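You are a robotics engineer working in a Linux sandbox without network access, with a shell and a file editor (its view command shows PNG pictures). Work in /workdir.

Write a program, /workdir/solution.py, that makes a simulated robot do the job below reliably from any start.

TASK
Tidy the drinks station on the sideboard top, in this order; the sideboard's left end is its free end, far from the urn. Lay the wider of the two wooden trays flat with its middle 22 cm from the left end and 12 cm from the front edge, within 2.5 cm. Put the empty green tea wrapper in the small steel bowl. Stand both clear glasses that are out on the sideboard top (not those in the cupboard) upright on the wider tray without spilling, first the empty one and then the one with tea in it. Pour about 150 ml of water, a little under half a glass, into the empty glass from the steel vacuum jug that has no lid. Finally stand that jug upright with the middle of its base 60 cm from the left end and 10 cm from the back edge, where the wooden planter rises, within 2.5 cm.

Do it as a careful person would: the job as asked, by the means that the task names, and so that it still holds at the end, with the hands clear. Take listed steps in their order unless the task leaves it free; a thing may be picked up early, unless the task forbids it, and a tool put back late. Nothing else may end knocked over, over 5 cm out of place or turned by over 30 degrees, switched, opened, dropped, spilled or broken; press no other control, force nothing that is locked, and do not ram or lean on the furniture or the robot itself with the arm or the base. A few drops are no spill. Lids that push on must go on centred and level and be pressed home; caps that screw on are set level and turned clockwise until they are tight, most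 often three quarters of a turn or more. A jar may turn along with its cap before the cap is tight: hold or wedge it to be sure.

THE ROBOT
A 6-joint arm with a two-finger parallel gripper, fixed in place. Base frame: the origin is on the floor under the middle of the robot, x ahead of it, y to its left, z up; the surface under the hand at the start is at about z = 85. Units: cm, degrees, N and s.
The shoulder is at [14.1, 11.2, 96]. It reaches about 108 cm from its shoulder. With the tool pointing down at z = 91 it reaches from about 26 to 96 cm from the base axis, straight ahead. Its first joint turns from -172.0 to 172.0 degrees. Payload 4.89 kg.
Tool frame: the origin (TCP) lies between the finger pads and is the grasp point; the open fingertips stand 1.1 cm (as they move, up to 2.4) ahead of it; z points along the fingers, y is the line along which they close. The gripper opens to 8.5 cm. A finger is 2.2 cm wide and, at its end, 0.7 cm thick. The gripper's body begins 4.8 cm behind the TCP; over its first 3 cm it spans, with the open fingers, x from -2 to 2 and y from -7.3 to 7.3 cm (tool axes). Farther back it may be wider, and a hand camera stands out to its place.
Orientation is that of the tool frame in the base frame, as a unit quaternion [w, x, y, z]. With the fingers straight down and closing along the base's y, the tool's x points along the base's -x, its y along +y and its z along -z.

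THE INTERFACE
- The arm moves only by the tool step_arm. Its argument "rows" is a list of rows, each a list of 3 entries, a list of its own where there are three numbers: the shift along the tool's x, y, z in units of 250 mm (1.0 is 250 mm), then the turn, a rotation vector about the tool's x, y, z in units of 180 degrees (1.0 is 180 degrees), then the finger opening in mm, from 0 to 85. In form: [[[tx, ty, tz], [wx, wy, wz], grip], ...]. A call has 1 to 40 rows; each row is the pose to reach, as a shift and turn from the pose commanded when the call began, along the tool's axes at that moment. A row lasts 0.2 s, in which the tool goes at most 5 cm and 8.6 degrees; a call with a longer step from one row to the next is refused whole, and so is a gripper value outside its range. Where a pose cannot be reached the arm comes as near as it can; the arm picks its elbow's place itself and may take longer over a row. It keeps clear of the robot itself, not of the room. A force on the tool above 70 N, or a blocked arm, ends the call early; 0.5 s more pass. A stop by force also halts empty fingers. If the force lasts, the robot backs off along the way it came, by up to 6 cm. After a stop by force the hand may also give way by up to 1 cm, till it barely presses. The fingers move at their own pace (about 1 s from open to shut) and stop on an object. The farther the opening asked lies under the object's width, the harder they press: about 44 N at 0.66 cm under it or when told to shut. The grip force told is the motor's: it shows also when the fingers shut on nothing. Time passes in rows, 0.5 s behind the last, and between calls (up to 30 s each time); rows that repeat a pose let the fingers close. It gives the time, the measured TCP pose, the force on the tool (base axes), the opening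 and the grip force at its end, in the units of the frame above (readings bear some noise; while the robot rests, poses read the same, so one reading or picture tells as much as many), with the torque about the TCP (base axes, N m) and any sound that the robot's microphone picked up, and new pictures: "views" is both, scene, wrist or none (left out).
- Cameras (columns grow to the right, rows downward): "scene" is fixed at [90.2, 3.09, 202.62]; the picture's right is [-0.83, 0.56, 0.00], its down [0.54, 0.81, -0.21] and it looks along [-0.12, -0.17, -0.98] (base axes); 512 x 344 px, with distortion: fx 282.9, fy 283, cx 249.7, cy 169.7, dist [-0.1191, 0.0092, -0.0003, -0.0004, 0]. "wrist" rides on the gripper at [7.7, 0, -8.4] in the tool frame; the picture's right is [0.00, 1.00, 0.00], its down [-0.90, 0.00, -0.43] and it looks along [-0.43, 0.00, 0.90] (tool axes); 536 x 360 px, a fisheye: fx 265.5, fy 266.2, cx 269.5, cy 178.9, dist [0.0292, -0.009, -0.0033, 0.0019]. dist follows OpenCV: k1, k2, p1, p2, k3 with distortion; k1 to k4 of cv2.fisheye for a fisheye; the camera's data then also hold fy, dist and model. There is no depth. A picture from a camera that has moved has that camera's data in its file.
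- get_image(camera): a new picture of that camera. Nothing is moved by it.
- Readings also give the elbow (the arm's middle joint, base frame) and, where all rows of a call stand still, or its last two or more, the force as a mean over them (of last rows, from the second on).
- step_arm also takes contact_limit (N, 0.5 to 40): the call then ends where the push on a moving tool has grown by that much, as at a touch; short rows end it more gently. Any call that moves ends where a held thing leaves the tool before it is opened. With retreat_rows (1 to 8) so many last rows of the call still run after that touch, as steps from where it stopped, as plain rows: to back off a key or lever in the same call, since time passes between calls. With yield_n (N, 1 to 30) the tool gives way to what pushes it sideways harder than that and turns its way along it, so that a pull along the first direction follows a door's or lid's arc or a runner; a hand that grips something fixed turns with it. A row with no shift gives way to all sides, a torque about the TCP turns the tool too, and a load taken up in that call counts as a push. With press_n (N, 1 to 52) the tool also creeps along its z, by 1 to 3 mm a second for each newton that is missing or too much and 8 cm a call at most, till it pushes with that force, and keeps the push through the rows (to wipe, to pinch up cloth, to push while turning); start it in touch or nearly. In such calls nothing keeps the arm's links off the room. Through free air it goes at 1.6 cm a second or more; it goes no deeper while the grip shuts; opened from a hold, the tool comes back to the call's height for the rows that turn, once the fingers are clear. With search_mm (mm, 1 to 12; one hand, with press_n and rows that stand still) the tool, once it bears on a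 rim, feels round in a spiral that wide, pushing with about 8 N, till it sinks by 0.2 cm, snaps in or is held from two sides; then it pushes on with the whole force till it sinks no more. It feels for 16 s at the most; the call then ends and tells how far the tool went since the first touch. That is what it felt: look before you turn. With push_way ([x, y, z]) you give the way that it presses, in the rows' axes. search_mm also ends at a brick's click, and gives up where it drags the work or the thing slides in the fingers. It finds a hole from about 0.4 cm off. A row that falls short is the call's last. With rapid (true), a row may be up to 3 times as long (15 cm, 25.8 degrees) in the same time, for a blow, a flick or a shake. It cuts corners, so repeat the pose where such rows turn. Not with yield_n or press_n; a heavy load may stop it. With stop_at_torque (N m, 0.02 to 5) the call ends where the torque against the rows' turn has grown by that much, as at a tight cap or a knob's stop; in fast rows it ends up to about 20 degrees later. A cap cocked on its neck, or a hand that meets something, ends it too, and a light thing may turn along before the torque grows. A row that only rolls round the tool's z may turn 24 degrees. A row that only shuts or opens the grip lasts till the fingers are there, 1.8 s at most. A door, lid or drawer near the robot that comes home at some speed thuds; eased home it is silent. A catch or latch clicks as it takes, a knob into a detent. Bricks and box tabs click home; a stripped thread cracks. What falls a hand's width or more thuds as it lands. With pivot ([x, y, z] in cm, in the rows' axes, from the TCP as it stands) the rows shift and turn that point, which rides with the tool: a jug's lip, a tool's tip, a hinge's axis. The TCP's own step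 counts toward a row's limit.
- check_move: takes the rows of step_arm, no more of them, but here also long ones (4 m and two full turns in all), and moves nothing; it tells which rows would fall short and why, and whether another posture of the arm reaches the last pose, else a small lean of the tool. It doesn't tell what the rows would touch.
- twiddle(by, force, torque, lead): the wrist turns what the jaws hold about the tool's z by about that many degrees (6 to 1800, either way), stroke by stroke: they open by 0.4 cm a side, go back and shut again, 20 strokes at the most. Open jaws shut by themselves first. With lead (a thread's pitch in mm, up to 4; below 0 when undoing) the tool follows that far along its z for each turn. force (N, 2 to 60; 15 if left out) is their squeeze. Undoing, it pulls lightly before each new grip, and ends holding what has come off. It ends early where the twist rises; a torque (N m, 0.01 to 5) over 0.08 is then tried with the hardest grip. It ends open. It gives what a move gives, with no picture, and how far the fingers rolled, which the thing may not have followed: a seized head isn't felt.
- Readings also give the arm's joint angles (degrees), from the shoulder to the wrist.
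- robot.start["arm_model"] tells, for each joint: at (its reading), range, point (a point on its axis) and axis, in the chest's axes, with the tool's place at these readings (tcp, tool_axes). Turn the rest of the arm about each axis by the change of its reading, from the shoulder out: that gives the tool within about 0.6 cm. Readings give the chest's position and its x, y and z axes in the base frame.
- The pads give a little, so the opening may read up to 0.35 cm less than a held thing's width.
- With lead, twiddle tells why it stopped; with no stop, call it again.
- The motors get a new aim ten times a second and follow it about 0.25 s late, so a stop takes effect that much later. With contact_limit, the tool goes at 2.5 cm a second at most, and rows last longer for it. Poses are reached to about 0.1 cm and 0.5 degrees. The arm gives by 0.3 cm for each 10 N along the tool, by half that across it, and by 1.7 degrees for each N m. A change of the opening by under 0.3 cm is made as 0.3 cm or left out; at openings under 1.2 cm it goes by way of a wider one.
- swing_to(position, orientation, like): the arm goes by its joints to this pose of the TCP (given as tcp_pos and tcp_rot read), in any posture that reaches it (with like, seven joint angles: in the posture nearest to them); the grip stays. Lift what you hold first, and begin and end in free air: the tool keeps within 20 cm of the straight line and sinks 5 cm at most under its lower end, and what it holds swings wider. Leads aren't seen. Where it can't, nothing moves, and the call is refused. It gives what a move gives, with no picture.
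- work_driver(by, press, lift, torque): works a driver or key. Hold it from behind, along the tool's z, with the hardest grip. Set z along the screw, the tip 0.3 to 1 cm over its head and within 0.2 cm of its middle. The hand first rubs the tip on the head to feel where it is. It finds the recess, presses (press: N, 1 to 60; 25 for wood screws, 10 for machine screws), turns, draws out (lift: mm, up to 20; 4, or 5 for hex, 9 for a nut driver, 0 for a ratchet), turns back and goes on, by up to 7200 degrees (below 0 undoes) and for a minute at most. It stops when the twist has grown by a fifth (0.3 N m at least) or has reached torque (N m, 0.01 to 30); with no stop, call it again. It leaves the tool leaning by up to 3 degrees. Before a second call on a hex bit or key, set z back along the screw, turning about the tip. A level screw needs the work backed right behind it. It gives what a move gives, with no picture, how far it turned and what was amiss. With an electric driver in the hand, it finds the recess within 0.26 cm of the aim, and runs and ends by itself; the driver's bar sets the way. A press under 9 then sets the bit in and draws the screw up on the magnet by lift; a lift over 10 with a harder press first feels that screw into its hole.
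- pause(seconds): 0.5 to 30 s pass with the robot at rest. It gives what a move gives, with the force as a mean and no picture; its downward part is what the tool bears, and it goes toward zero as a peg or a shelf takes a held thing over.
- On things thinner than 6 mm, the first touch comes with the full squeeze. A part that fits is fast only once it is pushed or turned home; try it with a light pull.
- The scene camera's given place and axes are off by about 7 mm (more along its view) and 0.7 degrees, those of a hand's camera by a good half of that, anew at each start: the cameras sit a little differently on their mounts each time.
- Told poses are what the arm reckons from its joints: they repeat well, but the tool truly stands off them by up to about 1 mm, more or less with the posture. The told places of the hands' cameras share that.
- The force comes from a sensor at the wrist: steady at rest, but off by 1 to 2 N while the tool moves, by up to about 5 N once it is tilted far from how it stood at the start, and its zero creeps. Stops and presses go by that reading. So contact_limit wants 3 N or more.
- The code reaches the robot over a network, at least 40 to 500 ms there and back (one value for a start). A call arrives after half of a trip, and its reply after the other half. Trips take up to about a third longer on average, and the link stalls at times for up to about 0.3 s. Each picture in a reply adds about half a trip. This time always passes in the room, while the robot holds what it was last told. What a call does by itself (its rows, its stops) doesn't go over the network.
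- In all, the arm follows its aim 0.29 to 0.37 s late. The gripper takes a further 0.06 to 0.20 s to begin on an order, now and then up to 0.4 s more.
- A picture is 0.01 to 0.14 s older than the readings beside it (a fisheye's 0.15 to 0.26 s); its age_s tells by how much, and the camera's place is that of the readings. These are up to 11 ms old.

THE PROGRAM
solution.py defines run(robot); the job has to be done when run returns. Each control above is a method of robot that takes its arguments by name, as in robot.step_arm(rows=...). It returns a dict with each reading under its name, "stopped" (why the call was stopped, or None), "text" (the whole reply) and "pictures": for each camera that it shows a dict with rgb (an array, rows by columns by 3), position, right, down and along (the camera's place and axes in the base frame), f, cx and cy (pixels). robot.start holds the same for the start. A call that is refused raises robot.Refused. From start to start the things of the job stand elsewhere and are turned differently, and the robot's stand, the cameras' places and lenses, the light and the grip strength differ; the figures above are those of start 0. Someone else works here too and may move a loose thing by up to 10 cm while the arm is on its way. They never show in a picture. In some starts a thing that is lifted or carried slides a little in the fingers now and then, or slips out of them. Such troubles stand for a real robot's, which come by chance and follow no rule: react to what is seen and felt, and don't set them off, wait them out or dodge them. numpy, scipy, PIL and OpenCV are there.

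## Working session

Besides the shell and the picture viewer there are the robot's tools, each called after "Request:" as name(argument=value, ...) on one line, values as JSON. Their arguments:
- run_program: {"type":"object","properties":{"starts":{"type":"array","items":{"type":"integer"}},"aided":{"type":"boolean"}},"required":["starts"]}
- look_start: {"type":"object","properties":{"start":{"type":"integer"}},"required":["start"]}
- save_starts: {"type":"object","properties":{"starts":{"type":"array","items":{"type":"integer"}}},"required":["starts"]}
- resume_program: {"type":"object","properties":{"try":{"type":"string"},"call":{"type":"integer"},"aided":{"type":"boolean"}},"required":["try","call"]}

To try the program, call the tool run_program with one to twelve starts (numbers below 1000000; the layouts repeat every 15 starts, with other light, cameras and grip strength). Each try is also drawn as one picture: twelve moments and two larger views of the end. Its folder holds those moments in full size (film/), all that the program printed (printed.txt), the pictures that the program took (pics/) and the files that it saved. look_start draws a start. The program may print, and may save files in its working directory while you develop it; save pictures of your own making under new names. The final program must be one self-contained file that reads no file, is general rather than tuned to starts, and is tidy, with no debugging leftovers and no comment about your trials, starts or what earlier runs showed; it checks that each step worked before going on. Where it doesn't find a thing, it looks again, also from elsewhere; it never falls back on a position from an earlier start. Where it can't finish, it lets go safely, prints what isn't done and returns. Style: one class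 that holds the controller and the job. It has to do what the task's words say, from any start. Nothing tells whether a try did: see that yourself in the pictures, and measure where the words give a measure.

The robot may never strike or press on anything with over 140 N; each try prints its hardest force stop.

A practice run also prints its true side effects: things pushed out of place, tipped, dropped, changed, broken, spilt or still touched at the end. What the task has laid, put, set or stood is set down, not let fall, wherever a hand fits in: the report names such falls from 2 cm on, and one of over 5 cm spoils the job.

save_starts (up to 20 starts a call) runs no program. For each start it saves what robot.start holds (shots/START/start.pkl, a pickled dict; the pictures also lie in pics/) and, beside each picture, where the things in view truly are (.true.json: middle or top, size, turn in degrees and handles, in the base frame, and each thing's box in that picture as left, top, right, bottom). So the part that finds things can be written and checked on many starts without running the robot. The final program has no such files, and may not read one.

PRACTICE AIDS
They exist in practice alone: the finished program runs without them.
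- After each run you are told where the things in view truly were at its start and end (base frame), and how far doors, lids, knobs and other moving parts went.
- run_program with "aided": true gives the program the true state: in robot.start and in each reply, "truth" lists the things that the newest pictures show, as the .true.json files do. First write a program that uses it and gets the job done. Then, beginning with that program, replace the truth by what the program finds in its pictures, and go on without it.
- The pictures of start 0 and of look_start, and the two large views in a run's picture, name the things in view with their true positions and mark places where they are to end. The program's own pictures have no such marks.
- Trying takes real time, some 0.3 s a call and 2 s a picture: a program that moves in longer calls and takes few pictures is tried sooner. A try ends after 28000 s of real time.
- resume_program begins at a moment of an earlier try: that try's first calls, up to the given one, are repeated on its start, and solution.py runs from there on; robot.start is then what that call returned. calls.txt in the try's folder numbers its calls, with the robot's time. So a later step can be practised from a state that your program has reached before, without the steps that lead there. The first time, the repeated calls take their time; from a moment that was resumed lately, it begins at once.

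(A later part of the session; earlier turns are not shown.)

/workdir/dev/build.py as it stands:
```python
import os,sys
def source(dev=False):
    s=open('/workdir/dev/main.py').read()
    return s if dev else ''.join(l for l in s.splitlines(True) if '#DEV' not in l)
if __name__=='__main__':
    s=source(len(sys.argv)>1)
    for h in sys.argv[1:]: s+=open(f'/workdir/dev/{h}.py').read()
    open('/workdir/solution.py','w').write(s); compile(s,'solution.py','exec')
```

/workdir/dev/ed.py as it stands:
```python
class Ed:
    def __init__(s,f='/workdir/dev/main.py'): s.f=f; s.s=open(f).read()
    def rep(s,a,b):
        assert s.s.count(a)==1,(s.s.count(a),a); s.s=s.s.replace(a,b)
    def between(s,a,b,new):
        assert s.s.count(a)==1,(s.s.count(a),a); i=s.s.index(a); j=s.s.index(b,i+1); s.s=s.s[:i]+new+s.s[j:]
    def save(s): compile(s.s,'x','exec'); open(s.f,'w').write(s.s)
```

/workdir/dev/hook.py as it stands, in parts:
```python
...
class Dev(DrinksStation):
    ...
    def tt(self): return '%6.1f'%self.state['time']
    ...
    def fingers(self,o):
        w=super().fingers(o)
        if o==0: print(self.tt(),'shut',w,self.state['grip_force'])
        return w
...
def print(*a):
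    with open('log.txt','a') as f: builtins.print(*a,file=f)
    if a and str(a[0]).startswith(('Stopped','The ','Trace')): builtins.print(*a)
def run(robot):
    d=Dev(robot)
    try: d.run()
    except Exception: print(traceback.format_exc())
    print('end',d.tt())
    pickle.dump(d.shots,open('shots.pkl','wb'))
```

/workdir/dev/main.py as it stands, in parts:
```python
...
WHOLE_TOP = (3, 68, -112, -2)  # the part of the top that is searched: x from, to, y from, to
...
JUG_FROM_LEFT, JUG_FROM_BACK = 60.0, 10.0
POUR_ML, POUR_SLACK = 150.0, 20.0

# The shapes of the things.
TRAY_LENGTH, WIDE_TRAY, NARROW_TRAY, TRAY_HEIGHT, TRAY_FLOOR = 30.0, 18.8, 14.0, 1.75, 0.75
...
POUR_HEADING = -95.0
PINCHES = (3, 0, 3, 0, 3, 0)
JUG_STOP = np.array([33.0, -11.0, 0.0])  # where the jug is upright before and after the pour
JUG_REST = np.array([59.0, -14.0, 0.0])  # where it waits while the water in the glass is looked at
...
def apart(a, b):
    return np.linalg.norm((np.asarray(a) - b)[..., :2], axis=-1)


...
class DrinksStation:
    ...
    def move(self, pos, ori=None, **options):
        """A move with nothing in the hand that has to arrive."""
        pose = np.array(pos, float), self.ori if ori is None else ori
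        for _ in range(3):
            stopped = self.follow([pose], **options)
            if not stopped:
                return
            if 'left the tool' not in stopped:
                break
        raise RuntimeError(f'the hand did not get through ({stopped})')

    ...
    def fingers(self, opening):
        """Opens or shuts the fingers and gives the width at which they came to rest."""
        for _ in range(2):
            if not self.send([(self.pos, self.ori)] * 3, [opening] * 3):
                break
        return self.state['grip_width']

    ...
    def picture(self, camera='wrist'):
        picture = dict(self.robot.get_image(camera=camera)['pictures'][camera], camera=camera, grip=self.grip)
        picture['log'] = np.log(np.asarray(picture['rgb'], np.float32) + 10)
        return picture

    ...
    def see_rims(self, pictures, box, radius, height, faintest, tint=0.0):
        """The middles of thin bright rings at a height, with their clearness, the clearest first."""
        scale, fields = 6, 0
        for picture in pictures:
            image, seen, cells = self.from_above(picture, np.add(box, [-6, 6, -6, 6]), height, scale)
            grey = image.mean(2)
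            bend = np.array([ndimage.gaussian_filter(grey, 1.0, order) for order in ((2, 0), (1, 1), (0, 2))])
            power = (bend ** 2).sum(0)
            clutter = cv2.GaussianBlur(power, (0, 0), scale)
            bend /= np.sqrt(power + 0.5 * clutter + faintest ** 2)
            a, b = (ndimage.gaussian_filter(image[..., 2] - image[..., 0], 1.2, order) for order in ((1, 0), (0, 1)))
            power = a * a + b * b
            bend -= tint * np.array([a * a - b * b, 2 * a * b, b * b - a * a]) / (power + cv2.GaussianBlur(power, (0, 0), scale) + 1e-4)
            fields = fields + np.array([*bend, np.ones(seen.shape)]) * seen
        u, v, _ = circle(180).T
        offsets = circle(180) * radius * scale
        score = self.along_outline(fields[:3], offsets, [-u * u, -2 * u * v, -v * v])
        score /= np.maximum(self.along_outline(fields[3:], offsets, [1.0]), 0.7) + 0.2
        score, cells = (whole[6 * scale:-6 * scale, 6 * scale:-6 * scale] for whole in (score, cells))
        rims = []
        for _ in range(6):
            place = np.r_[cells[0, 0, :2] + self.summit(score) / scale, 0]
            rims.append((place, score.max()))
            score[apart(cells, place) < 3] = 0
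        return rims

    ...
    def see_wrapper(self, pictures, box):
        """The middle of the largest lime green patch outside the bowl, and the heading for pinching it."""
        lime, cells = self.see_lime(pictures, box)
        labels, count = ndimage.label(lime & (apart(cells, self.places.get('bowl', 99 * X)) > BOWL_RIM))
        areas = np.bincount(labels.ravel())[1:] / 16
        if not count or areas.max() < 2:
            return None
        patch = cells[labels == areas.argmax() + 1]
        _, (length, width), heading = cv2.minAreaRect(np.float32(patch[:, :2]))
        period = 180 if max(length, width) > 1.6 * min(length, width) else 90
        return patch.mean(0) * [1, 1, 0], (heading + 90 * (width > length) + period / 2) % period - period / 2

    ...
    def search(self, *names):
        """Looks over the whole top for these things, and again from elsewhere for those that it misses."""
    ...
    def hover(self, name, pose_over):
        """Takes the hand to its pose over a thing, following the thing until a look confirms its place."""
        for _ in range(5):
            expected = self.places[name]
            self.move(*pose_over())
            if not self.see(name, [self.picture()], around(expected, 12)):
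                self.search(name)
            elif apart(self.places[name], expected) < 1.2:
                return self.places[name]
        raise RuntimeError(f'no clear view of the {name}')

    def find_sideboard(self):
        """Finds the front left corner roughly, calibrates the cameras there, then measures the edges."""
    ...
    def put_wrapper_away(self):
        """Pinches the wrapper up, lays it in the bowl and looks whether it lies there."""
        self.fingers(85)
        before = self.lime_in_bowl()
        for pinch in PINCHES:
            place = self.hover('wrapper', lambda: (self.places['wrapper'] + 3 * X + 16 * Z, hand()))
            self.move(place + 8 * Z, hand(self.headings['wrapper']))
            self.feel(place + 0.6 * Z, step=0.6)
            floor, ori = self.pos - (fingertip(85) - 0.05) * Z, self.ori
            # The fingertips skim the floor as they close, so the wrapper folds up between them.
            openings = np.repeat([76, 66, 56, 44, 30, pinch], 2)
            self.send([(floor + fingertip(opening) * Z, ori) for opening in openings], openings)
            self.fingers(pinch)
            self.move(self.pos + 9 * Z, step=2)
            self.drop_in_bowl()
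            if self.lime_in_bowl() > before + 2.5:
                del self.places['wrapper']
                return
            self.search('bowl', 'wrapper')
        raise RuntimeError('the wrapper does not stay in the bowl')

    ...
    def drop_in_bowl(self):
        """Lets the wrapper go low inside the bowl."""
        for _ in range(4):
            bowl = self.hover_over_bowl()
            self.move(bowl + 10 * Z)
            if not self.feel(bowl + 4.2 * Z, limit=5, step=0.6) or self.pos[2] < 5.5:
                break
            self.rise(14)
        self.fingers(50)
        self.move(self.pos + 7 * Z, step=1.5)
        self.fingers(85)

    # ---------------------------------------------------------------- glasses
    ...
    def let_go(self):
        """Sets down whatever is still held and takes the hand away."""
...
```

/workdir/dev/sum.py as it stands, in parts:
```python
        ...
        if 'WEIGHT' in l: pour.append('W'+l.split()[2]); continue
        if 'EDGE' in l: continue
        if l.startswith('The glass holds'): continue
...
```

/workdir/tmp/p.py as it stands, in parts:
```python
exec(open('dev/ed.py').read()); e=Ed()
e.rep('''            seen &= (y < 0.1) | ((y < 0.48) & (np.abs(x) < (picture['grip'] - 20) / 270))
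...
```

View /workdir/tmp/m.png

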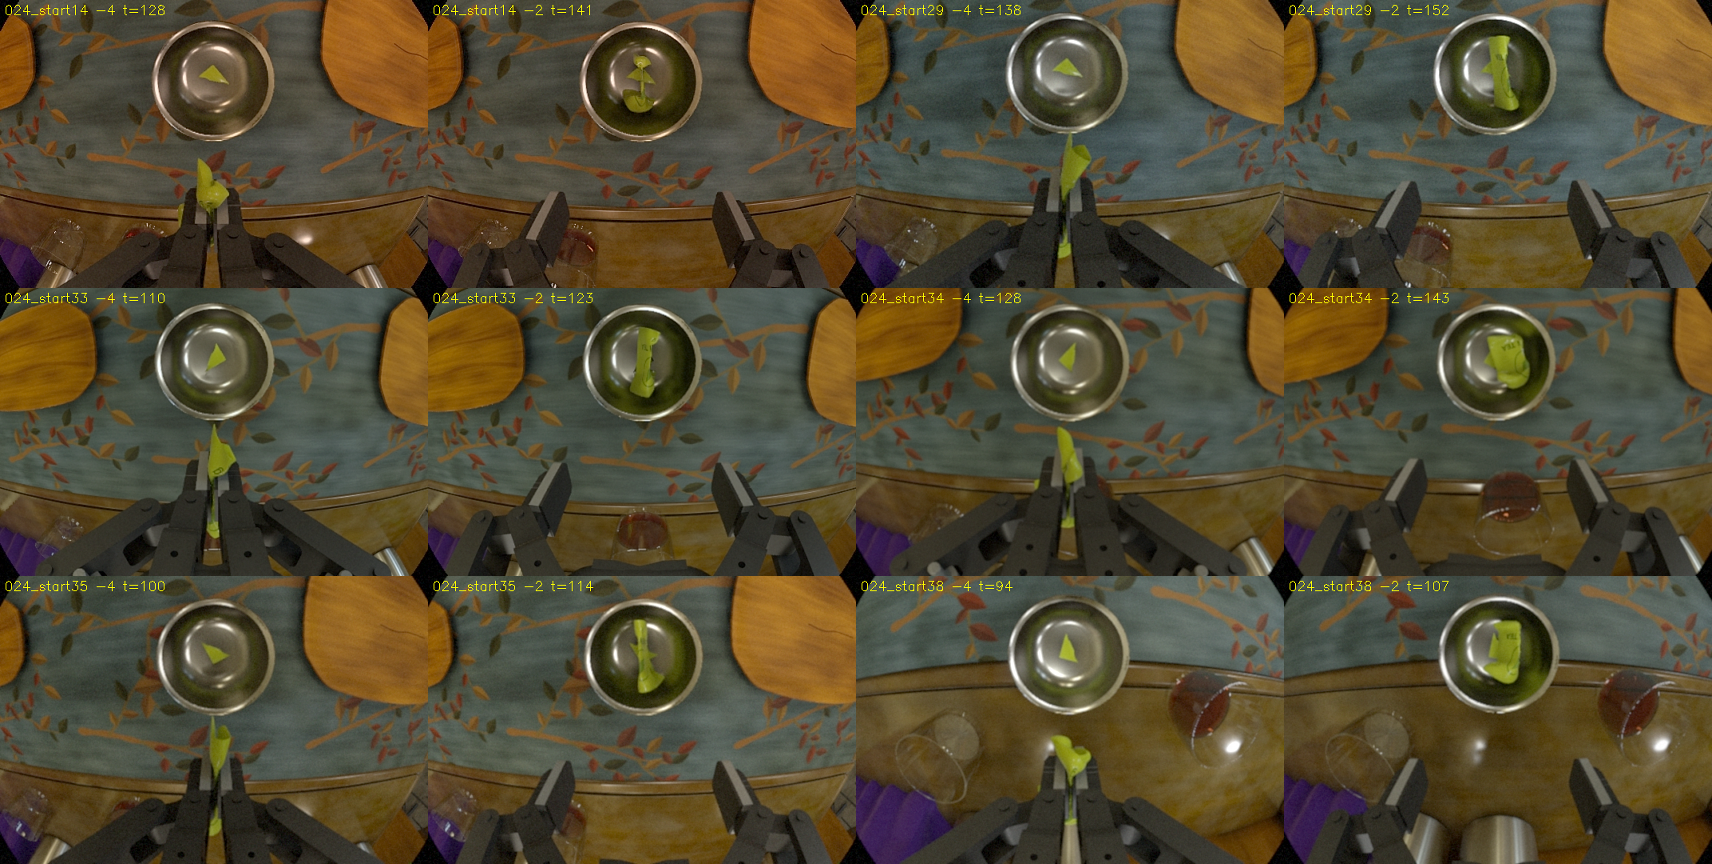

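```bash
cd /workdir; cat > tmp/e.py <<'E'
exec(open('dev/ed.py').read()); e=Ed()
e.rep('''        """A move with nothing in the hand that has to arrive."""''','''        """A move through free air that has to arrive. A wrapper that jerks in the fingers does not end it."""''')
e.rep('''            if 'left the tool' not in stopped:
                break''','''            if 'left the tool' not in stopped and self.holding != 'wrapper':
                break''')
e.rep('''                self.search(name)
            elif apart(self.places[name], expected) < 1.2:
                return self.places[name]''','''                self.search(name)
                self.move(*pose_over())
            if apart(self.places[name], expected) < 1.2:
                return self.places[name]''')
e.rep("areas.max() < 2:","areas.max() < (2 if box == WHOLE_TOP else 1):")
e.rep('''            self.fingers(pinch)
''','''            self.fingers(pinch)
            self.holding = 'wrapper'
''')
e.rep('''        self.fingers(50)
        self.move(self.pos + 7 * Z, step=1.5)
''','''        self.fingers(50)
        self.holding = None
        self.move(self.pos + 7 * Z, step=1.5)
''')
e.save()
E
python tmp/e.py
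cat > dev/exp2.py <<'E'

def run(robot):
    global PINCHES
    d=Dev(robot); k=int(np.asarray(robot.start['pictures']['scene']['rgb']).sum())%3; PINCHES=[(3.2,)*4,(3.6,)*4,(4.0,)*4][k]; print('PINCH',PINCHES[0])
    f=d.fingers
    def fingers(o):
        w0,g0=d.state['grip_width'],d.state['grip_force']; w=f(o)
        if o<10 or o==50: print(d.tt(),'GRIP',o,'before',w0,g0,'after',w,d.state['grip_force'])
        return w
    d.fingers=fingers
    try:
        d.find_sideboard(); d.search('bowl','wrapper'); d.put_wrapper_away(); d.let_go()
    except Exception: print(traceback.format_exc())
    print('end',d.tt()); pickle.dump(d.shots,open('shots.pkl','wb'))
E
python dev/build.py hook exp2
```

```text
(no output)
```

Request:
run_program(starts=[0,1,2,3,4,5,6,7,15,28,30,39], aided=true)

```text
start 0: the program ran to its end; ended at 83 s after 51 calls; force stops 0; side effects: none; picture: runs/025_start0/film.png
truly, at the start (base frame, cm): wide wooden tray middle [90.0, -1.3, 85.9], turned -163.0 degrees; sideboard top top [73.9, -67.5, 85.0], turned -90.0 degrees; empty tea wrapper middle [48.7, -55.3, 86.1], its own corners [[45.7, -54.0, 86.1], [46.4, -59.1, 86.0], [53.3, -57.4, 86.0], [51.6, -50.9, 86.2]], 100% lying open; steel bowl middle [51.5, -22.2, 87.6], turned -49.0 degrees; glass middle [82.0, -49.1, 89.3], turned 9.0 degrees; glass middle [76.0, -26.2, 89.3], turned -41.0 degrees; open vacuum jug middle [102.0, 22.7, 99.9], turned 167.0 degrees; jug row's left end top [103.0, -29.5, 85.0], turned -90.0 degrees; torn wrapper scrap middle [51.5, -22.1, 85.5], its own corners [[50.5, -22.9, 85.6], [52.5, -23.5, 85.4], [52.0, -22.2, 85.5], [51.2, -20.3, 85.5]], 100% lying open
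truly, at the end (base frame, cm): wide wooden tray middle [90.0, -1.3, 85.9], turned -163.0 degrees; sideboard top top [73.9, -67.5, 85.0], turned -90.0 degrees; empty tea wrapper middle [51.3, -22.3, 87.1], its own corners [[48.8, -22.3, 86.2], [48.2, -23.2, 85.7], [55.1, -22.0, 85.8], [54.1, -20.0, 86.2]], 33% lying open; steel bowl middle [51.5, -22.2, 87.6], turned -49.0 degrees; glass middle [82.0, -49.1, 89.3], turned 9.0 degrees; glass middle [76.0, -26.2, 89.3], turned -41.0 degrees; open vacuum jug middle [102.0, 22.7, 99.9], turned 167.0 degrees; jug row's left end top [103.0, -29.5, 85.0], turned -90.0 degrees; torn wrapper scrap middle [51.4, -22.0, 85.5], its own corners [[50.5, -22.8, 85.6], [52.5, -23.4, 85.5], [52.0, -22.0, 85.5], [51.2, -20.2, 85.4]], 100% lying open; narrow wooden tray middle [49.2, -55.8, 85.9], turned -90.0 degrees
truly, parts that move: far left sideboard drawer slides from 0 (shut) to 320 (open) mm: 0 at the start, 0 to 0 on the way, 0 at the end; middle left sideboard drawer slides from 0 (shut) to 320 (open) mm: 0 at the start, 0 to 0 on the way, 0 at the end; tea jug lid turns from 0 (shut) to 78 (open) degrees: -0 at the start, -0 to -0 on the way, -0 at the end; water jug lid turns from 0 (shut) to 78 (open) degrees: -0 at the start, -0 to -0 on the way, -0 at the end

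start 1: the program ran to its end; ended at 111 s after 51 calls; force stops 0; side effects: none; picture: runs/025_start1/film.png
truly, at the start (base frame, cm): wide wooden tray middle [89.7, 4.6, 85.9], turned -163.0 degrees; sideboard top top [68.9, -62.5, 85.0], turned -90.0 degrees; empty tea wrapper middle [43.7, -50.3, 86.1], its own corners [[40.6, -49.0, 86.1], [41.4, -54.1, 86.0], [48.3, -52.4, 86.0], [46.6, -45.9, 86.2]], 100% lying open; steel bowl middle [57.9, -16.9, 87.6], turned -12.0 degrees; glass middle [77.6, -42.3, 89.3], turned -82.0 degrees; glass middle [75.0, -24.0, 89.3], turned -90.0 degrees; open vacuum jug middle [97.0, 27.7, 99.9], turned 167.0 degrees; jug row's left end top [98.0, -24.5, 85.0], turned -90.0 degrees; narrow wooden tray middle [44.0, -50.0, 85.9], turned -90.0 degrees; torn wrapper scrap middle [57.8, -16.9, 85.5], its own corners [[57.5, -18.1, 85.6], [59.5, -17.3, 85.4], [58.3, -16.6, 85.5], [56.5, -15.6, 85.5]], 100% lying open
truly, at the end (base frame, cm): wide wooden tray middle [89.7, 4.6, 85.9], turned -163.0 degrees; sideboard top top [68.9, -62.5, 85.0], turned -90.0 degrees; empty tea wrapper middle [58.1, -15.9, 86.5], its own corners [[57.2, -14.4, 86.4], [55.7, -18.0, 86.1], [58.5, -18.1, 88.2], [59.6, -15.5, 85.4]], 63% lying open; steel bowl middle [57.9, -16.9, 87.6], turned -12.0 degrees; glass middle [77.6, -42.3, 89.3], turned -82.0 degrees; glass middle [75.0, -24.0, 89.3], turned -90.0 degrees; open vacuum jug middle [97.0, 27.7, 99.9], turned 167.0 degrees; jug row's left end top [98.0, -24.5, 85.0], turned -90.0 degrees; tea jug lid middle [99.2, -39.3, 115.0], turned to -0.0 degrees (shut 0.0, open 78.0); vacuum tea jug middle [97.4, -37.9, 100.3], turned 143.0 degrees; narrow wooden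 tray middle [44.0, -50.0, 85.9], turned -90.0 degrees
truly, parts that move: far left sideboard drawer slides from 0 (shut) to 320 (open) mm: 0 at the start, 0 to 0 on the way, 0 at the end; middle left sideboard drawer slides from 0 (shut) to 320 (open) mm: 0 at the start, 0 to 0 on the way, 0 at the end; tea jug lid turns from 0 (shut) to 78 (open) degrees: -0 at the start, -0 to -0 on the way, -0 at the end; water jug lid turns from 0 (shut) to 78 (open) degrees: -0 at the start, -0 to -0 on the way, -0 at the end

start 2: the program ran to its end; ended at 81 s after 51 calls; force stops 0; side effects: none; picture: runs/025_start2/film.png
truly, at the start (base frame, cm): wide wooden tray middle [83.6, 3.3, 85.9], turned -163.0 degrees; sideboard top top [68.9, -62.5, 85.0], turned -90.0 degrees; empty tea wrapper middle [43.7, -50.3, 86.1], its own corners [[40.6, -49.0, 86.1], [41.4, -54.1, 86.0], [48.3, -52.4, 86.0], [46.6, -45.9, 86.2]], 100% lying open; steel bowl middle [61.8, -26.9, 87.6], turned -31.0 degrees; glass middle [84.8, -42.4, 89.3], turned -90.0 degrees; glass middle [79.0, -23.9, 89.3], turned 165.0 degrees; open vacuum jug middle [97.0, 27.7, 99.9], turned 167.0 degrees; jug row's left end top [98.0, -24.5, 85.0], turned -90.0 degrees
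truly, at the end (base frame, cm): wide wooden tray middle [83.6, 3.3, 85.9], turned -163.0 degrees; sideboard top top [68.9, -62.5, 85.0], turned -90.0 degrees; empty tea wrapper middle [61.6, -26.6, 87.1], its own corners [[59.3, -26.3, 86.2], [58.4, -27.6, 85.8], [65.5, -27.2, 85.8], [64.4, -24.5, 86.1]], 36% lying open; steel bowl middle [61.8, -26.9, 87.6], turned -31.0 degrees; glass middle [84.8, -42.4, 89.3], turned -90.0 degrees; glass middle [79.0, -23.9, 89.3], turned 165.0 degrees; open vacuum jug middle [97.0, 27.7, 99.9], turned 167.0 degrees; jug row's left end top [98.0, -24.5, 85.0], turned -90.0 degrees; torn wrapper scrap middle [61.7, -26.8, 85.5], its own corners [[61.0, -27.9, 85.6], [63.1, -27.8, 85.4], [62.2, -26.7, 85.5], [60.9, -25.2, 85.4]], 100% lying open; tea jug lid middle [99.2, -39.3, 115.0], turned to -0.0 degrees (shut 0.0, open 78.0); vacuum tea jug middle [97.4, -37.9, 100.3], turned 143.0 degrees; water jug lid middle [99.2, -55.2, 115.0], turned to -0.0 degrees (shut 0.0, open 78.0); narrow wooden tray middle [44.0, -50.0, 85.9], turned -90.0 degrees; vacuum water jug middle [97.6, -53.6, 100.3], turned 134.0 degrees
truly, parts that move: far left sideboard drawer slides from 0 (shut) to 320 (open) mm: 0 at the start, 0 to 0 on the way, 0 at the end; tea jug lid turns from 0 (shut) to 78 (open) degrees: -0 at the start, -0 to -0 on the way, -0 at the end; water jug lid turns from 0 (shut) to 78 (open) degrees: -0 at the start, -0 to -0 on the way, -0 at the end

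start 3: the program ran to its end; ended at 83 s after 51 calls; force stops 0; side effects: none; picture: runs/025_start3/film.png
truly, at the start (base frame, cm): wide wooden tray middle [85.8, 4.1, 85.9], turned -163.0 degrees; sideboard top top [68.9, -62.5, 85.0], turned -90.0 degrees; empty tea wrapper middle [43.7, -50.3, 86.1], its own corners [[40.6, -49.0, 86.1], [41.4, -54.1, 86.0], [48.3, -52.4, 86.0], [46.6, -45.9, 86.2]], 100% lying open; steel bowl middle [46.4, -21.9, 87.6], turned 177.0 degrees; glass middle [77.9, -52.8, 89.3], turned -101.0 degrees; glass middle [71.8, -22.0, 89.3], turned 6.0 degrees; open vacuum jug middle [97.0, 27.7, 99.9], turned 167.0 degrees; jug row's left end top [98.0, -24.5, 85.0], turned -90.0 degrees; torn wrapper scrap middle [46.5, -21.9, 85.5], its own corners [[46.6, -20.7, 85.6], [44.8, -21.8, 85.4], [46.0, -22.3, 85.5], [47.9, -23.0, 85.5]], 100% lying open; narrow wooden tray middle [44.0, -50.0, 85.9], turned -90.0 degrees
truly, at the end (base frame, cm): wide wooden tray middle [85.8, 4.1, 85.9], turned -163.0 degrees; sideboard top top [68.9, -62.5, 85.0], turned -90.0 degrees; empty tea wrapper middle [45.9, -21.1, 87.1], its own corners [[43.6, -21.9, 86.2], [43.1, -23.2, 86.2], [49.9, -21.4, 86.1], [48.1, -18.7, 85.8]], 42% lying open; steel bowl middle [46.4, -21.9, 87.6], turned 177.0 degrees; glass middle [77.9, -52.8, 89.3], turned -101.0 degrees; glass middle [71.8, -22.0, 89.3], turned 6.0 degrees; open vacuum jug middle [97.0, 27.7, 99.9], turned 167.0 degrees; jug row's left end top [98.0, -24.5, 85.0], turned -90.0 degrees; torn wrapper scrap middle [46.4, -22.0, 85.5], its own corners [[46.5, -20.7, 85.5], [44.7, -21.8, 85.4], [46.0, -22.3, 85.5], [47.9, -22.9, 85.6]], 100% lying open; narrow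 wooden tray middle [44.3, -51.2, 85.9], turned -90.0 degrees
truly, parts that move: far left sideboard drawer slides from 0 (shut) to 320 (open) mm: 0 at the start, 0 to 0 on the way, 0 at the end; middle left sideboard drawer slides from 0 (shut) to 320 (open) mm: 0 at the start, 0 to 0 on the way, 0 at the end; tea jug lid turns from 0 (shut) to 78 (open) degrees: -0 at the start, -0 to -0 on the way, -0 at the end; water jug lid turns from 0 (shut) to 78 (open) degrees: -0 at the start, -0 to -0 on the way, -0 at the end

start 4: the program ran to its end; ended at 90 s after 51 calls; force stops 0; side effects: none; picture: runs/025_start4/film.png
truly, at the start (base frame, cm): wide wooden tray middle [85.0, 8.5, 85.9], turned -163.0 degrees; sideboard top top [68.9, -57.5, 85.0], turned -90.0 degrees; empty tea wrapper middle [43.7, -45.3, 86.1], its own corners [[40.7, -44.0, 86.1], [41.4, -49.1, 86.0], [48.3, -47.4, 86.0], [46.6, -40.9, 86.2]], 100% lying open; steel bowl middle [51.0, -18.5, 87.6], turned 13.0 degrees; glass middle [77.9, -41.2, 89.3], turned 173.0 degrees; glass middle [68.9, -16.7, 89.3], turned -61.0 degrees; open vacuum jug middle [97.0, 32.7, 99.9], turned 167.0 degrees; jug row's left end top [98.0, -19.5, 85.0], turned -90.0 degrees; torn wrapper scrap middle [50.9, -18.5, 85.5], its own corners [[51.2, -19.7, 85.6], [52.6, -18.2, 85.4], [51.2, -18.0, 85.5], [49.2, -17.9, 85.5]], 100% lying open
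truly, at the end (base frame, cm): wide wooden tray middle [85.0, 8.5, 85.9], turned -163.0 degrees; sideboard top top [68.9, -57.5, 85.0], turned -90.0 degrees; empty tea wrapper middle [51.2, -18.7, 86.9], its own corners [[49.1, -18.7, 87.3], [48.8, -19.7, 86.0], [52.2, -20.5, 85.4], [53.2, -16.4, 86.1]], 36% lying open; steel bowl middle [51.0, -18.5, 87.6], turned 13.0 degrees; glass middle [77.9, -41.2, 89.3], turned 173.0 degrees; glass middle [68.9, -16.7, 89.3], turned -61.0 degrees; open vacuum jug middle [97.0, 32.7, 99.9], turned 167.0 degrees; jug row's left end top [98.0, -19.5, 85.0], turned -90.0 degrees; torn wrapper scrap middle [51.0, -18.5, 85.5], its own corners [[51.2, -19.7, 85.5], [52.6, -18.2, 85.4], [51.3, -18.0, 85.4], [49.2, -17.9, 85.6]], 100% lying open; narrow wooden tray middle [44.1, -45.4, 85.9], turned -90.0 degrees; tea jug lid middle [99.2, -34.3, 115.0], turned to -0.0 degrees (shut 0.0, open 78.0)
truly, parts that move: far left sideboard drawer slides from 0 (shut) to 320 (open) mm: 0 at the start, 0 to 0 on the way, 0 at the end; tea jug lid turns from 0 (shut) to 78 (open) degrees: -0 at the start, -0 to -0 on the way, -0 at the end; water jug lid turns from 0 (shut) to 78 (open) degrees: -0 at the start, -0 to -0 on the way, -0 at the end

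start 5: the program ran to its end; ended at 84 s after 51 calls; force stops 0; side effects: none; picture: runs/025_start5/film.png
truly, at the start (base frame, cm): wide wooden tray middle [88.5, 8.8, 85.9], turned -163.0 degrees; sideboard top top [73.9, -57.5, 85.0], turned -90.0 degrees; empty tea wrapper middle [48.7, -45.3, 86.1], its own corners [[45.6, -44.0, 86.1], [46.4, -49.1, 86.0], [53.3, -47.4, 86.0], [51.6, -40.9, 86.2]], 100% lying open; steel bowl middle [54.3, -5.5, 87.6], turned 85.0 degrees; glass middle [82.4, -45.0, 89.3], turned -127.0 degrees; glass middle [80.0, -19.0, 89.3], turned -90.0 degrees; open vacuum jug middle [102.0, 32.7, 99.9], turned 167.0 degrees; jug row's left end top [103.0, -19.5, 85.0], turned -90.0 degrees
truly, at the end (base frame, cm): wide wooden tray middle [88.5, 8.8, 85.9], turned -163.0 degrees; sideboard top top [73.9, -57.5, 85.0], turned -90.0 degrees; empty tea wrapper middle [54.3, -4.7, 86.7], its own corners [[52.7, -4.0, 87.3], [51.5, -6.2, 86.0], [56.0, -7.5, 87.3], [55.7, -3.9, 85.4]], 46% lying open; steel bowl middle [54.3, -5.5, 87.6], turned 85.0 degrees; glass middle [82.4, -45.0, 89.3], turned -127.0 degrees; glass middle [80.0, -19.0, 89.3], turned -90.0 degrees; open vacuum jug middle [102.0, 32.7, 99.9], turned 167.0 degrees; jug row's left end top [103.0, -19.5, 85.0], turned -90.0 degrees; torn wrapper scrap middle [54.2, -5.6, 85.4], its own corners [[55.5, -5.7, 85.5], [54.4, -3.9, 85.4], [53.9, -5.2, 85.5], [53.2, -7.1, 85.4]], 100% lying open
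truly, parts that move: far left sideboard drawer slides from 0 (shut) to 320 (open) mm: 0 at the start, 0 to 0 on the way, 0 at the end; middle left sideboard drawer slides from 0 (shut) to 320 (open) mm: 0 at the start, 0 to 0 on the way, 0 at the end; tea jug lid turns from 0 (shut) to 78 (open) degrees: -0 at the start, -0 to -0 on the way, -0 at the end; water jug lid turns from 0 (shut) to 78 (open) degrees: -0 at the start, -0 to -0 on the way, -0 at the end

start 6: the program ran to its end; ended at 100 s after 52 calls; force stops 0; side effects: none; picture: runs/025_start6/film.png
truly, at the start (base frame, cm): wide wooden tray middle [83.6, 8.2, 85.9], turned -163.0 degrees; sideboard top top [68.9, -57.5, 85.0], turned -90.0 degrees; empty tea wrapper middle [43.7, -45.3, 86.1], its own corners [[40.6, -44.0, 86.1], [41.4, -49.1, 86.0], [48.3, -47.4, 86.0], [46.6, -40.9, 86.2]], 100% lying open; steel bowl middle [54.3, -18.8, 87.6], turned -79.0 degrees; glass middle [78.6, -35.9, 89.3], turned 169.0 degrees; glass middle [69.9, -17.7, 89.3], turned 0.0 degrees; open vacuum jug middle [97.0, 32.7, 99.9], turned 167.0 degrees; jug row's left end top [98.0, -19.5, 85.0], turned -90.0 degrees; torn wrapper scrap middle [54.3, -18.7, 85.5], its own corners [[53.1, -18.9, 85.6], [54.5, -20.4, 85.4], [54.7, -19.1, 85.5], [55.0, -17.1, 85.5]], 100% lying open
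truly, at the end (base frame, cm): wide wooden tray middle [83.6, 8.2, 85.9], turned -163.0 degrees; sideboard top top [68.9, -57.5, 85.0], turned -90.0 degrees; empty tea wrapper middle [54.6, -18.9, 86.6], its own corners [[54.0, -18.8, 87.5], [52.1, -20.0, 86.3], [56.4, -21.0, 85.4], [56.4, -16.7, 85.9]], 30% lying open; steel bowl middle [54.3, -18.8, 87.6], turned -79.0 degrees; glass middle [78.6, -35.9, 89.3], turned 169.0 degrees; glass middle [69.9, -17.7, 89.3], turned 0.0 degrees; open vacuum jug middle [97.0, 32.7, 99.9], turned 167.0 degrees; jug row's left end top [98.0, -19.5, 85.0], turned -90.0 degrees; torn wrapper scrap middle [54.3, -18.8, 85.5], its own corners [[53.1, -19.0, 85.5], [54.6, -20.4, 85.4], [54.8, -19.1, 85.4], [55.0, -17.1, 85.6]], 100% lying open; narrow wooden tray middle [44.0, -45.0, 85.9], turned -90.0 degrees; tea jug lid middle [99.2, -34.3, 115.0], turned to -0.0 degrees (shut 0.0, open 78.0); vacuum tea jug middle [97.4, -32.9, 100.3], turned 143.0 degrees
truly, parts that move: far left sideboard drawer slides from 0 (shut) to 320 (open) mm: 0 at the start, 0 to 0 on the way, 0 at the end; middle left sideboard drawer slides from 0 (shut) to 320 (open) mm: 0 at the start, 0 to 0 on the way, 0 at the end; tea jug lid turns from 0 (shut) to 78 (open) degrees: -0 at the start, -0 to -0 on the way, -0 at the end; water jug lid turns from 0 (shut) to 78 (open) degrees: -0 at the start, -0 to -0 on the way, -0 at the end

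start 7: the program ran to its end; ended at 87 s after 51 calls; force stops 0; side effects: none; picture: runs/025_start7/film.png
truly, at the start (base frame, cm): wide wooden tray middle [83.8, 2.4, 85.9], turned -163.0 degrees; sideboard top top [68.9, -62.5, 85.0], turned -90.0 degrees; empty tea wrapper middle [43.7, -50.3, 86.1], its own corners [[40.7, -49.0, 86.1], [41.4, -54.1, 86.0], [48.3, -52.4, 86.0], [46.6, -45.9, 86.2]], 100% lying open; steel bowl middle [48.1, -25.9, 87.6], turned -62.0 degrees; glass middle [77.4, -42.6, 89.3], turned 62.0 degrees; glass middle [75.0, -24.0, 89.3], turned -90.0 degrees; open vacuum jug middle [97.0, 27.7, 99.9], turned 167.0 degrees; jug row's left end top [98.0, -24.5, 85.0], turned -90.0 degrees; torn wrapper scrap middle [48.1, -25.8, 85.5], its own corners [[47.0, -26.4, 85.6], [48.8, -27.4, 85.4], [48.6, -26.0, 85.5], [48.2, -24.0, 85.5]], 100% lying open
truly, at the end (base frame, cm): wide wooden tray middle [83.8, 2.4, 85.9], turned -163.0 degrees; sideboard top top [68.9, -62.5, 85.0], turned -90.0 degrees; empty tea wrapper middle [48.1, -25.7, 86.4], its own corners [[46.8, -25.2, 87.1], [45.2, -26.4, 85.5], [48.7, -27.9, 85.9], [50.9, -24.3, 85.5]], 37% lying open; steel bowl middle [48.1, -25.9, 87.6], turned -62.0 degrees; glass middle [77.4, -42.6, 89.3], turned 62.0 degrees; glass middle [75.0, -24.0, 89.3], turned -90.0 degrees; open vacuum jug middle [97.0, 27.7, 99.9], turned 167.0 degrees; jug row's left end top [98.0, -24.5, 85.0], turned -90.0 degrees; torn wrapper scrap middle [48.1, -25.8, 85.5], its own corners [[46.9, -26.4, 85.5], [48.8, -27.4, 85.4], [48.6, -26.0, 85.5], [48.2, -24.0, 85.6]], 100% lying open; narrow wooden tray middle [44.0, -50.0, 85.9], turned -90.0 degrees
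truly, parts that move: tea jug lid turns from 0 (shut) to 78 (open) degrees: -0 at the start, -0 to -0 on the way, -0 at the end; water jug lid turns from 0 (shut) to 78 (open) degrees: -0 at the start, -0 to -0 on the way, -0 at the end

start 15: the program ran to its end; ended at 99 s after 51 calls; force stops 0; side effects: none; picture: runs/025_start15/film.png
truly, at the start (base frame, cm): wide wooden tray middle [90.0, -1.3, 85.9], turned -163.0 degrees; sideboard top top [73.9, -67.5, 85.0], turned -90.0 degrees; empty tea wrapper middle [48.7, -55.3, 86.1], its own corners [[45.6, -54.0, 86.1], [46.4, -59.1, 86.0], [53.3, -57.4, 86.0], [51.6, -50.9, 86.2]], 100% lying open; steel bowl middle [51.5, -22.2, 87.6], turned -49.0 degrees; glass middle [82.0, -49.1, 89.3], turned 9.0 degrees; glass middle [76.0, -26.2, 89.3], turned -41.0 degrees; open vacuum jug middle [102.0, 22.7, 99.9], turned 167.0 degrees; jug row's left end top [103.0, -29.5, 85.0], turned -90.0 degrees
truly, at the end (base frame, cm): wide wooden tray middle [90.0, -1.3, 85.9], turned -163.0 degrees; sideboard top top [73.9, -67.5, 85.0], turned -90.0 degrees; empty tea wrapper middle [50.9, -21.3, 86.8], its own corners [[48.6, -22.0, 85.7], [47.9, -23.1, 85.9], [54.9, -22.4, 86.9], [53.5, -19.7, 85.4]], 48% lying open; steel bowl middle [51.5, -22.2, 87.6], turned -49.0 degrees; glass middle [82.0, -49.1, 89.3], turned 9.0 degrees; glass middle [76.0, -26.2, 89.3], turned -41.0 degrees; open vacuum jug middle [102.0, 22.7, 99.9], turned 167.0 degrees; jug row's left end top [103.0, -29.5, 85.0], turned -90.0 degrees; torn wrapper scrap middle [51.4, -22.2, 85.5], its own corners [[50.6, -23.2, 85.5], [52.7, -23.4, 85.4], [52.0, -22.2, 85.5], [50.9, -20.5, 85.5]], 100% lying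 open; narrow wooden tray middle [49.1, -55.7, 85.9], turned -90.0 degrees
truly, parts that move: far left sideboard drawer slides from 0 (shut) to 320 (open) mm: 0 at the start, 0 to 0 on the way, 0 at the end; tea jug lid turns from 0 (shut) to 78 (open) degrees: -0 at the start, -0 to -0 on the way, -0 at the end; water jug lid turns from 0 (shut) to 78 (open) degrees: -0 at the start, -0 to -0 on the way, -0 at the end

start 28: the program ran to its end; ended at 77 s after 51 calls; force stops 0; side effects: none; picture: runs/025_start28/film.png
truly, at the start (base frame, cm): wide wooden tray middle [90.4, 4.2, 85.9], turned -163.0 degrees; sideboard top top [68.9, -62.5, 85.0], turned -90.0 degrees; empty tea wrapper middle [43.7, -50.3, 86.1], its own corners [[40.7, -49.0, 86.1], [41.4, -54.1, 86.0], [48.3, -52.4, 86.0], [46.6, -45.9, 86.2]], 100% lying open; steel bowl middle [53.7, -25.6, 87.6], turned 57.0 degrees; glass middle [84.8, -42.4, 89.3], turned -90.0 degrees; glass middle [79.5, -27.6, 89.3], turned -99.0 degrees; open vacuum jug middle [97.0, 27.7, 99.9], turned 167.0 degrees; jug row's left end top [98.0, -24.5, 85.0], turned -90.0 degrees
truly, at the end (base frame, cm): wide wooden tray middle [90.4, 4.2, 85.9], turned -163.0 degrees; sideboard top top [68.9, -62.5, 85.0], turned -90.0 degrees; empty tea wrapper middle [53.3, -26.3, 86.5], its own corners [[50.8, -25.5, 86.8], [50.1, -25.5, 85.8], [57.2, -25.2, 85.7], [55.9, -24.7, 88.1]], 60% lying open; steel bowl middle [53.7, -25.6, 87.6], turned 57.0 degrees; glass middle [84.8, -42.4, 89.3], turned -90.0 degrees; glass middle [79.5, -27.6, 89.3], turned -99.0 degrees; open vacuum jug middle [97.0, 27.7, 99.9], turned 167.0 degrees; jug row's left end top [98.0, -24.5, 85.0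], turned -90.0 degrees; narrow wooden tray middle [44.0, -50.0, 85.9], turned -90.0 degrees; tea jug lid middle [99.2, -39.3, 115.0], turned to -0.0 degrees (shut 0.0, open 78.0); vacuum tea jug middle [97.4, -37.9, 100.3], turned 143.0 degrees
truly, parts that move: far left sideboard drawer slides from 0 (shut) to 320 (open) mm: 0 at the start, 0 to 0 on the way, 0 at the end; middle left sideboard drawer slides from 0 (shut) to 320 (open) mm: 0 at the start, 0 to 0 on the way, 0 at the end; tea jug lid turns from 0 (shut) to 78 (open) degrees: -0 at the start, -0 to -0 on the way, -0 at the end; water jug lid turns from 0 (shut) to 78 (open) degrees: -0 at the start, -0 to -0 on the way, -0 at the end

start 30: the program ran to its end; ended at 102 s after 51 calls; force stops 0; side effects: none; picture: runs/025_start30/film.png
truly, at the start (base frame, cm): wide wooden tray middle [90.0, -1.3, 85.9], turned -163.0 degrees; sideboard top top [73.9, -67.5, 85.0], turned -90.0 degrees; empty tea wrapper middle [48.7, -55.3, 86.1], its own corners [[45.6, -54.0, 86.1], [46.4, -59.1, 86.0], [53.3, -57.4, 86.0], [51.6, -50.9, 86.2]], 100% lying open; steel bowl middle [51.5, -22.2, 87.6], turned -49.0 degrees; glass middle [82.0, -49.1, 89.3], turned 9.0 degrees; glass middle [76.0, -26.2, 89.3], turned -41.0 degrees; open vacuum jug middle [102.0, 22.7, 99.9], turned 167.0 degrees; jug row's left end top [103.0, -29.5, 85.0], turned -90.0 degrees; torn wrapper scrap middle [51.5, -22.1, 85.5], its own corners [[50.5, -23.0, 85.6], [52.5, -23.5, 85.4], [52.0, -22.2, 85.5], [51.2, -20.4, 85.5]], 100% lying open
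truly, at the end (base frame, cm): wide wooden tray middle [90.0, -1.3, 85.9], turned -163.0 degrees; sideboard top top [73.9, -67.5, 85.0], turned -90.0 degrees; empty tea wrapper middle [51.3, -21.7, 86.4], its own corners [[49.6, -22.0, 85.4], [49.2, -23.8, 86.2], [52.4, -23.8, 87.6], [53.6, -20.0, 85.4]], 48% lying open; steel bowl middle [51.5, -22.2, 87.6], turned -49.0 degrees; glass middle [82.0, -49.1, 89.3], turned 9.0 degrees; glass middle [76.0, -26.2, 89.3], turned -41.0 degrees; open vacuum jug middle [102.0, 22.7, 99.9], turned 167.0 degrees; jug row's left end top [103.0, -29.5, 85.0], turned -90.0 degrees; narrow wooden tray middle [49.0, -55.0, 85.9], turned -90.0 degrees
truly, parts that move: far left sideboard drawer slides from 0 (shut) to 320 (open) mm: 0 at the start, 0 to 0 on the way, 0 at the end; middle left sideboard drawer slides from 0 (shut) to 320 (open) mm: 0 at the start, 0 to 0 on the way, 0 at the end; tea jug lid turns from 0 (shut) to 78 (open) degrees: -0 at the start, -0 to -0 on the way, -0 at the end; water jug lid turns from 0 (shut) to 78 (open) degrees: -0 at the start, -0 to -0 on the way, -0 at the end

start 39: the program ran to its end; ended at 92 s after 51 calls; force stops 0; side effects: none; picture: runs/025_start39/film.png
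truly, at the start (base frame, cm): wide wooden tray middle [89.7, 4.6, 85.9], turned -163.0 degrees; sideboard top top [68.9, -62.5, 85.0], turned -90.0 degrees; empty tea wrapper middle [43.7, -50.3, 86.1], its own corners [[40.6, -49.0, 86.1], [41.4, -54.1, 86.0], [48.3, -52.4, 86.0], [46.6, -45.9, 86.2]], 100% lying open; steel bowl middle [44.2, -11.8, 87.6], turned -21.0 degrees; glass middle [79.4, -40.8, 89.3], turned 9.0 degrees; glass middle [75.0, -24.0, 89.3], turned -90.0 degrees; open vacuum jug middle [97.0, 27.7, 99.9], turned 167.0 degrees; jug row's left end top [98.0, -24.5, 85.0], turned -90.0 degrees; torn wrapper scrap middle [44.2, -11.8, 85.5], its own corners [[43.7, -12.9, 85.6], [45.7, -12.5, 85.4], [44.7, -11.6, 85.5], [43.1, -10.3, 85.5]], 100% lying open
truly, at the end (base frame, cm): wide wooden tray middle [89.7, 4.6, 85.9], turned -163.0 degrees; sideboard top top [68.9, -62.5, 85.0], turned -90.0 degrees; empty tea wrapper middle [43.7, -10.6, 87.0], its own corners [[41.5, -10.9, 85.8], [40.5, -11.8, 85.8], [47.6, -12.0, 86.8], [46.7, -9.1, 85.8]], 45% lying open; steel bowl middle [44.2, -11.8, 87.6], turned -21.0 degrees; glass middle [79.4, -40.8, 89.3], turned 9.0 degrees; glass middle [75.0, -24.0, 89.3], turned -90.0 degrees; open vacuum jug middle [97.0, 27.7, 99.9], turned 167.0 degrees; jug row's left end top [98.0, -24.5, 85.0], turned -90.0 degrees; torn wrapper scrap middle [44.0, -11.7, 85.5], its own corners [[43.5, -12.9, 85.6], [45.6, -12.4, 85.5], [44.5, -11.5, 85.5], [42.9, -10.3, 85.4]], 100% lying open; narrow wooden tray middle [44.0, -50.0, 85.9], turned -90.0 degrees
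truly, parts that move: far left sideboard drawer slides from 0 (shut) to 320 (open) mm: 0 at the start, 0 to 0 on the way, 0 at the end; middle left sideboard drawer slides from 0 (shut) to 320 (open) mm: 0 at the start, 0 to 0 on the way, 0 at the end; tea jug lid turns from 0 (shut) to 78 (open) degrees: -0 at the start, -0 to -0 on the way, -0 at the end; water jug lid turns from 0 (shut) to 78 (open) degrees: -0 at the start, -0 to -0 on the way, -0 at the end
```

```bash
cd /workdir; for d in runs/025_start*; do echo "$d $(grep -E 'PINCH|GRIP|LIME' $d/log.txt | cut -c7- | tr '\n' '|' | cut -c1-220)"; grep stop $d/log.txt | grep -v 'w 8\.' | cut -c1-120; done
```

```text
runs/025_start0 3.2| LIME [2.25 1.12] 13| GRIP 3.2 before 0.28 1.3 after 0.28 1.4| GRIP 50 before 0.28 1.8 after 4.99 0.0| LIME [29.12 18.56] 18|
runs/025_start1 4.0| LIME [1.94 0.94] 13| GRIP 4.0 before 0.41 0.1 after 0.41 0.1| GRIP 50 before 0.41 0.1 after 5.03 0.0| LIME [31.38 35.06] 18|
runs/025_start15 3.6| LIME [2.   0.69] 13| GRIP 3.6 before 0.4 0.1 after 0.4 0.2| GRIP 50 before 0.4 0.4 after 4.99 0.0| LIME [23.44 28.56] 18|
runs/025_start2 3.2| LIME [2.19 1.06] 13| GRIP 3.2 before 0.32 1.6 after 0.32 1.6| GRIP 50 before 0.32 1.4 after 5.04 0.0| LIME [24.5  25.44] 18|
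runs/025_start28 3.6| LIME [2.   1.31] 13| GRIP 3.6 before 0.25 1.8 after 0.25 1.5| GRIP 50 before 0.25 1.1 after 5.08 0.1| LIME [29.   23.56] 18|
runs/025_start3 3.6| LIME [2.   0.69] 13| GRIP 3.6 before 0.36 0.0 after 0.36 0.2| GRIP 50 before 0.36 0.3 after 4.99 0.0| LIME [25.31 32.  ] 18|
runs/025_start30 3.6| LIME [2.12 0.62] 13| GRIP 3.6 before 0.23 3.0 after 0.23 2.2| GRIP 50 before 0.23 1.6 after 5.02 0.1| LIME [40.56 33.44] 18|
runs/025_start39 3.6| LIME [1.94 0.62] 13| GRIP 3.6 before 0.28 0.6 after 0.28 0.6| GRIP 50 before 0.28 0.8 after 5.0 0.0| LIME [19.81 26.94] 18|
runs/025_start4 3.6| LIME [1.88 0.81] 13| GRIP 3.6 before 0.69 0.1 after 0.24 0.3| GRIP 50 before 0.24 0.6 after 4.95 0.1| LIME [18.5  16.25] 18|
  62.3    stop [ 12.34 -85.81   3.16] w 0.69 F [0.3, -1.3, 1.8] stopped in row 12: the held thing left the tool; the co
runs/025_start5 4.0| LIME [1.94 0.81] 13| GRIP 4.0 before 0.44 1.2 after 0.44 1.6| GRIP 50 before 0.44 1.3 after 5.0 0.1| LIME [31.06 30.5 ] 18|
runs/025_start6 3.6| LIME [2.19 1.62] 13| GRIP 3.6 before 0.18 6.6 after 0.33 0.0| GRIP 50 before 0.3 0.1 after 5.03 0.1| LIME [26.81 17.38] 18|
  71.0    stop [ 12.57 -85.76   3.46] w 0.3 F [-0.3, 0.8, 0.0] stopped in row 1: the held thing left the tool; the com
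runs/025_start7 3.2| LIME [1.88 0.88] 13| GRIP 3.2 before 0.2 20.9 after 0.2 21.3| GRIP 50 before 0.28 0.3 after 5.01 0.1| LIME [12.31 13.62] 18|
```

```bash
cd /workdir; cat > tmp/e.py <<'E'
exec(open('dev/ed.py').read()); e=Ed()
e.rep('PINCHES = (3, 0, 3, 0, 3, 0)\n','')
e.rep("POUR_ML, POUR_SLACK = 150.0, 20.0\n","POUR_ML, POUR_SLACK = 150.0, 20.0\nPINCH = 3.5  # mm between the pads: it holds the folded wrapper, which a full squeeze would press out\n")
e.rep("for pinch in PINCHES:","for _ in range(6):")
e.rep("44, 30, pinch]","44, 30, PINCH]")
e.rep("self.fingers(pinch)","self.fingers(PINCH)")
e.save()
E
python tmp/e.py; sed -i "s/if 'EDGE' in l: continue/if 'EDGE' in l or 'LIME' in l: continue/" dev/sum.py; python dev/build.py hook
```

```text
(no output)
```

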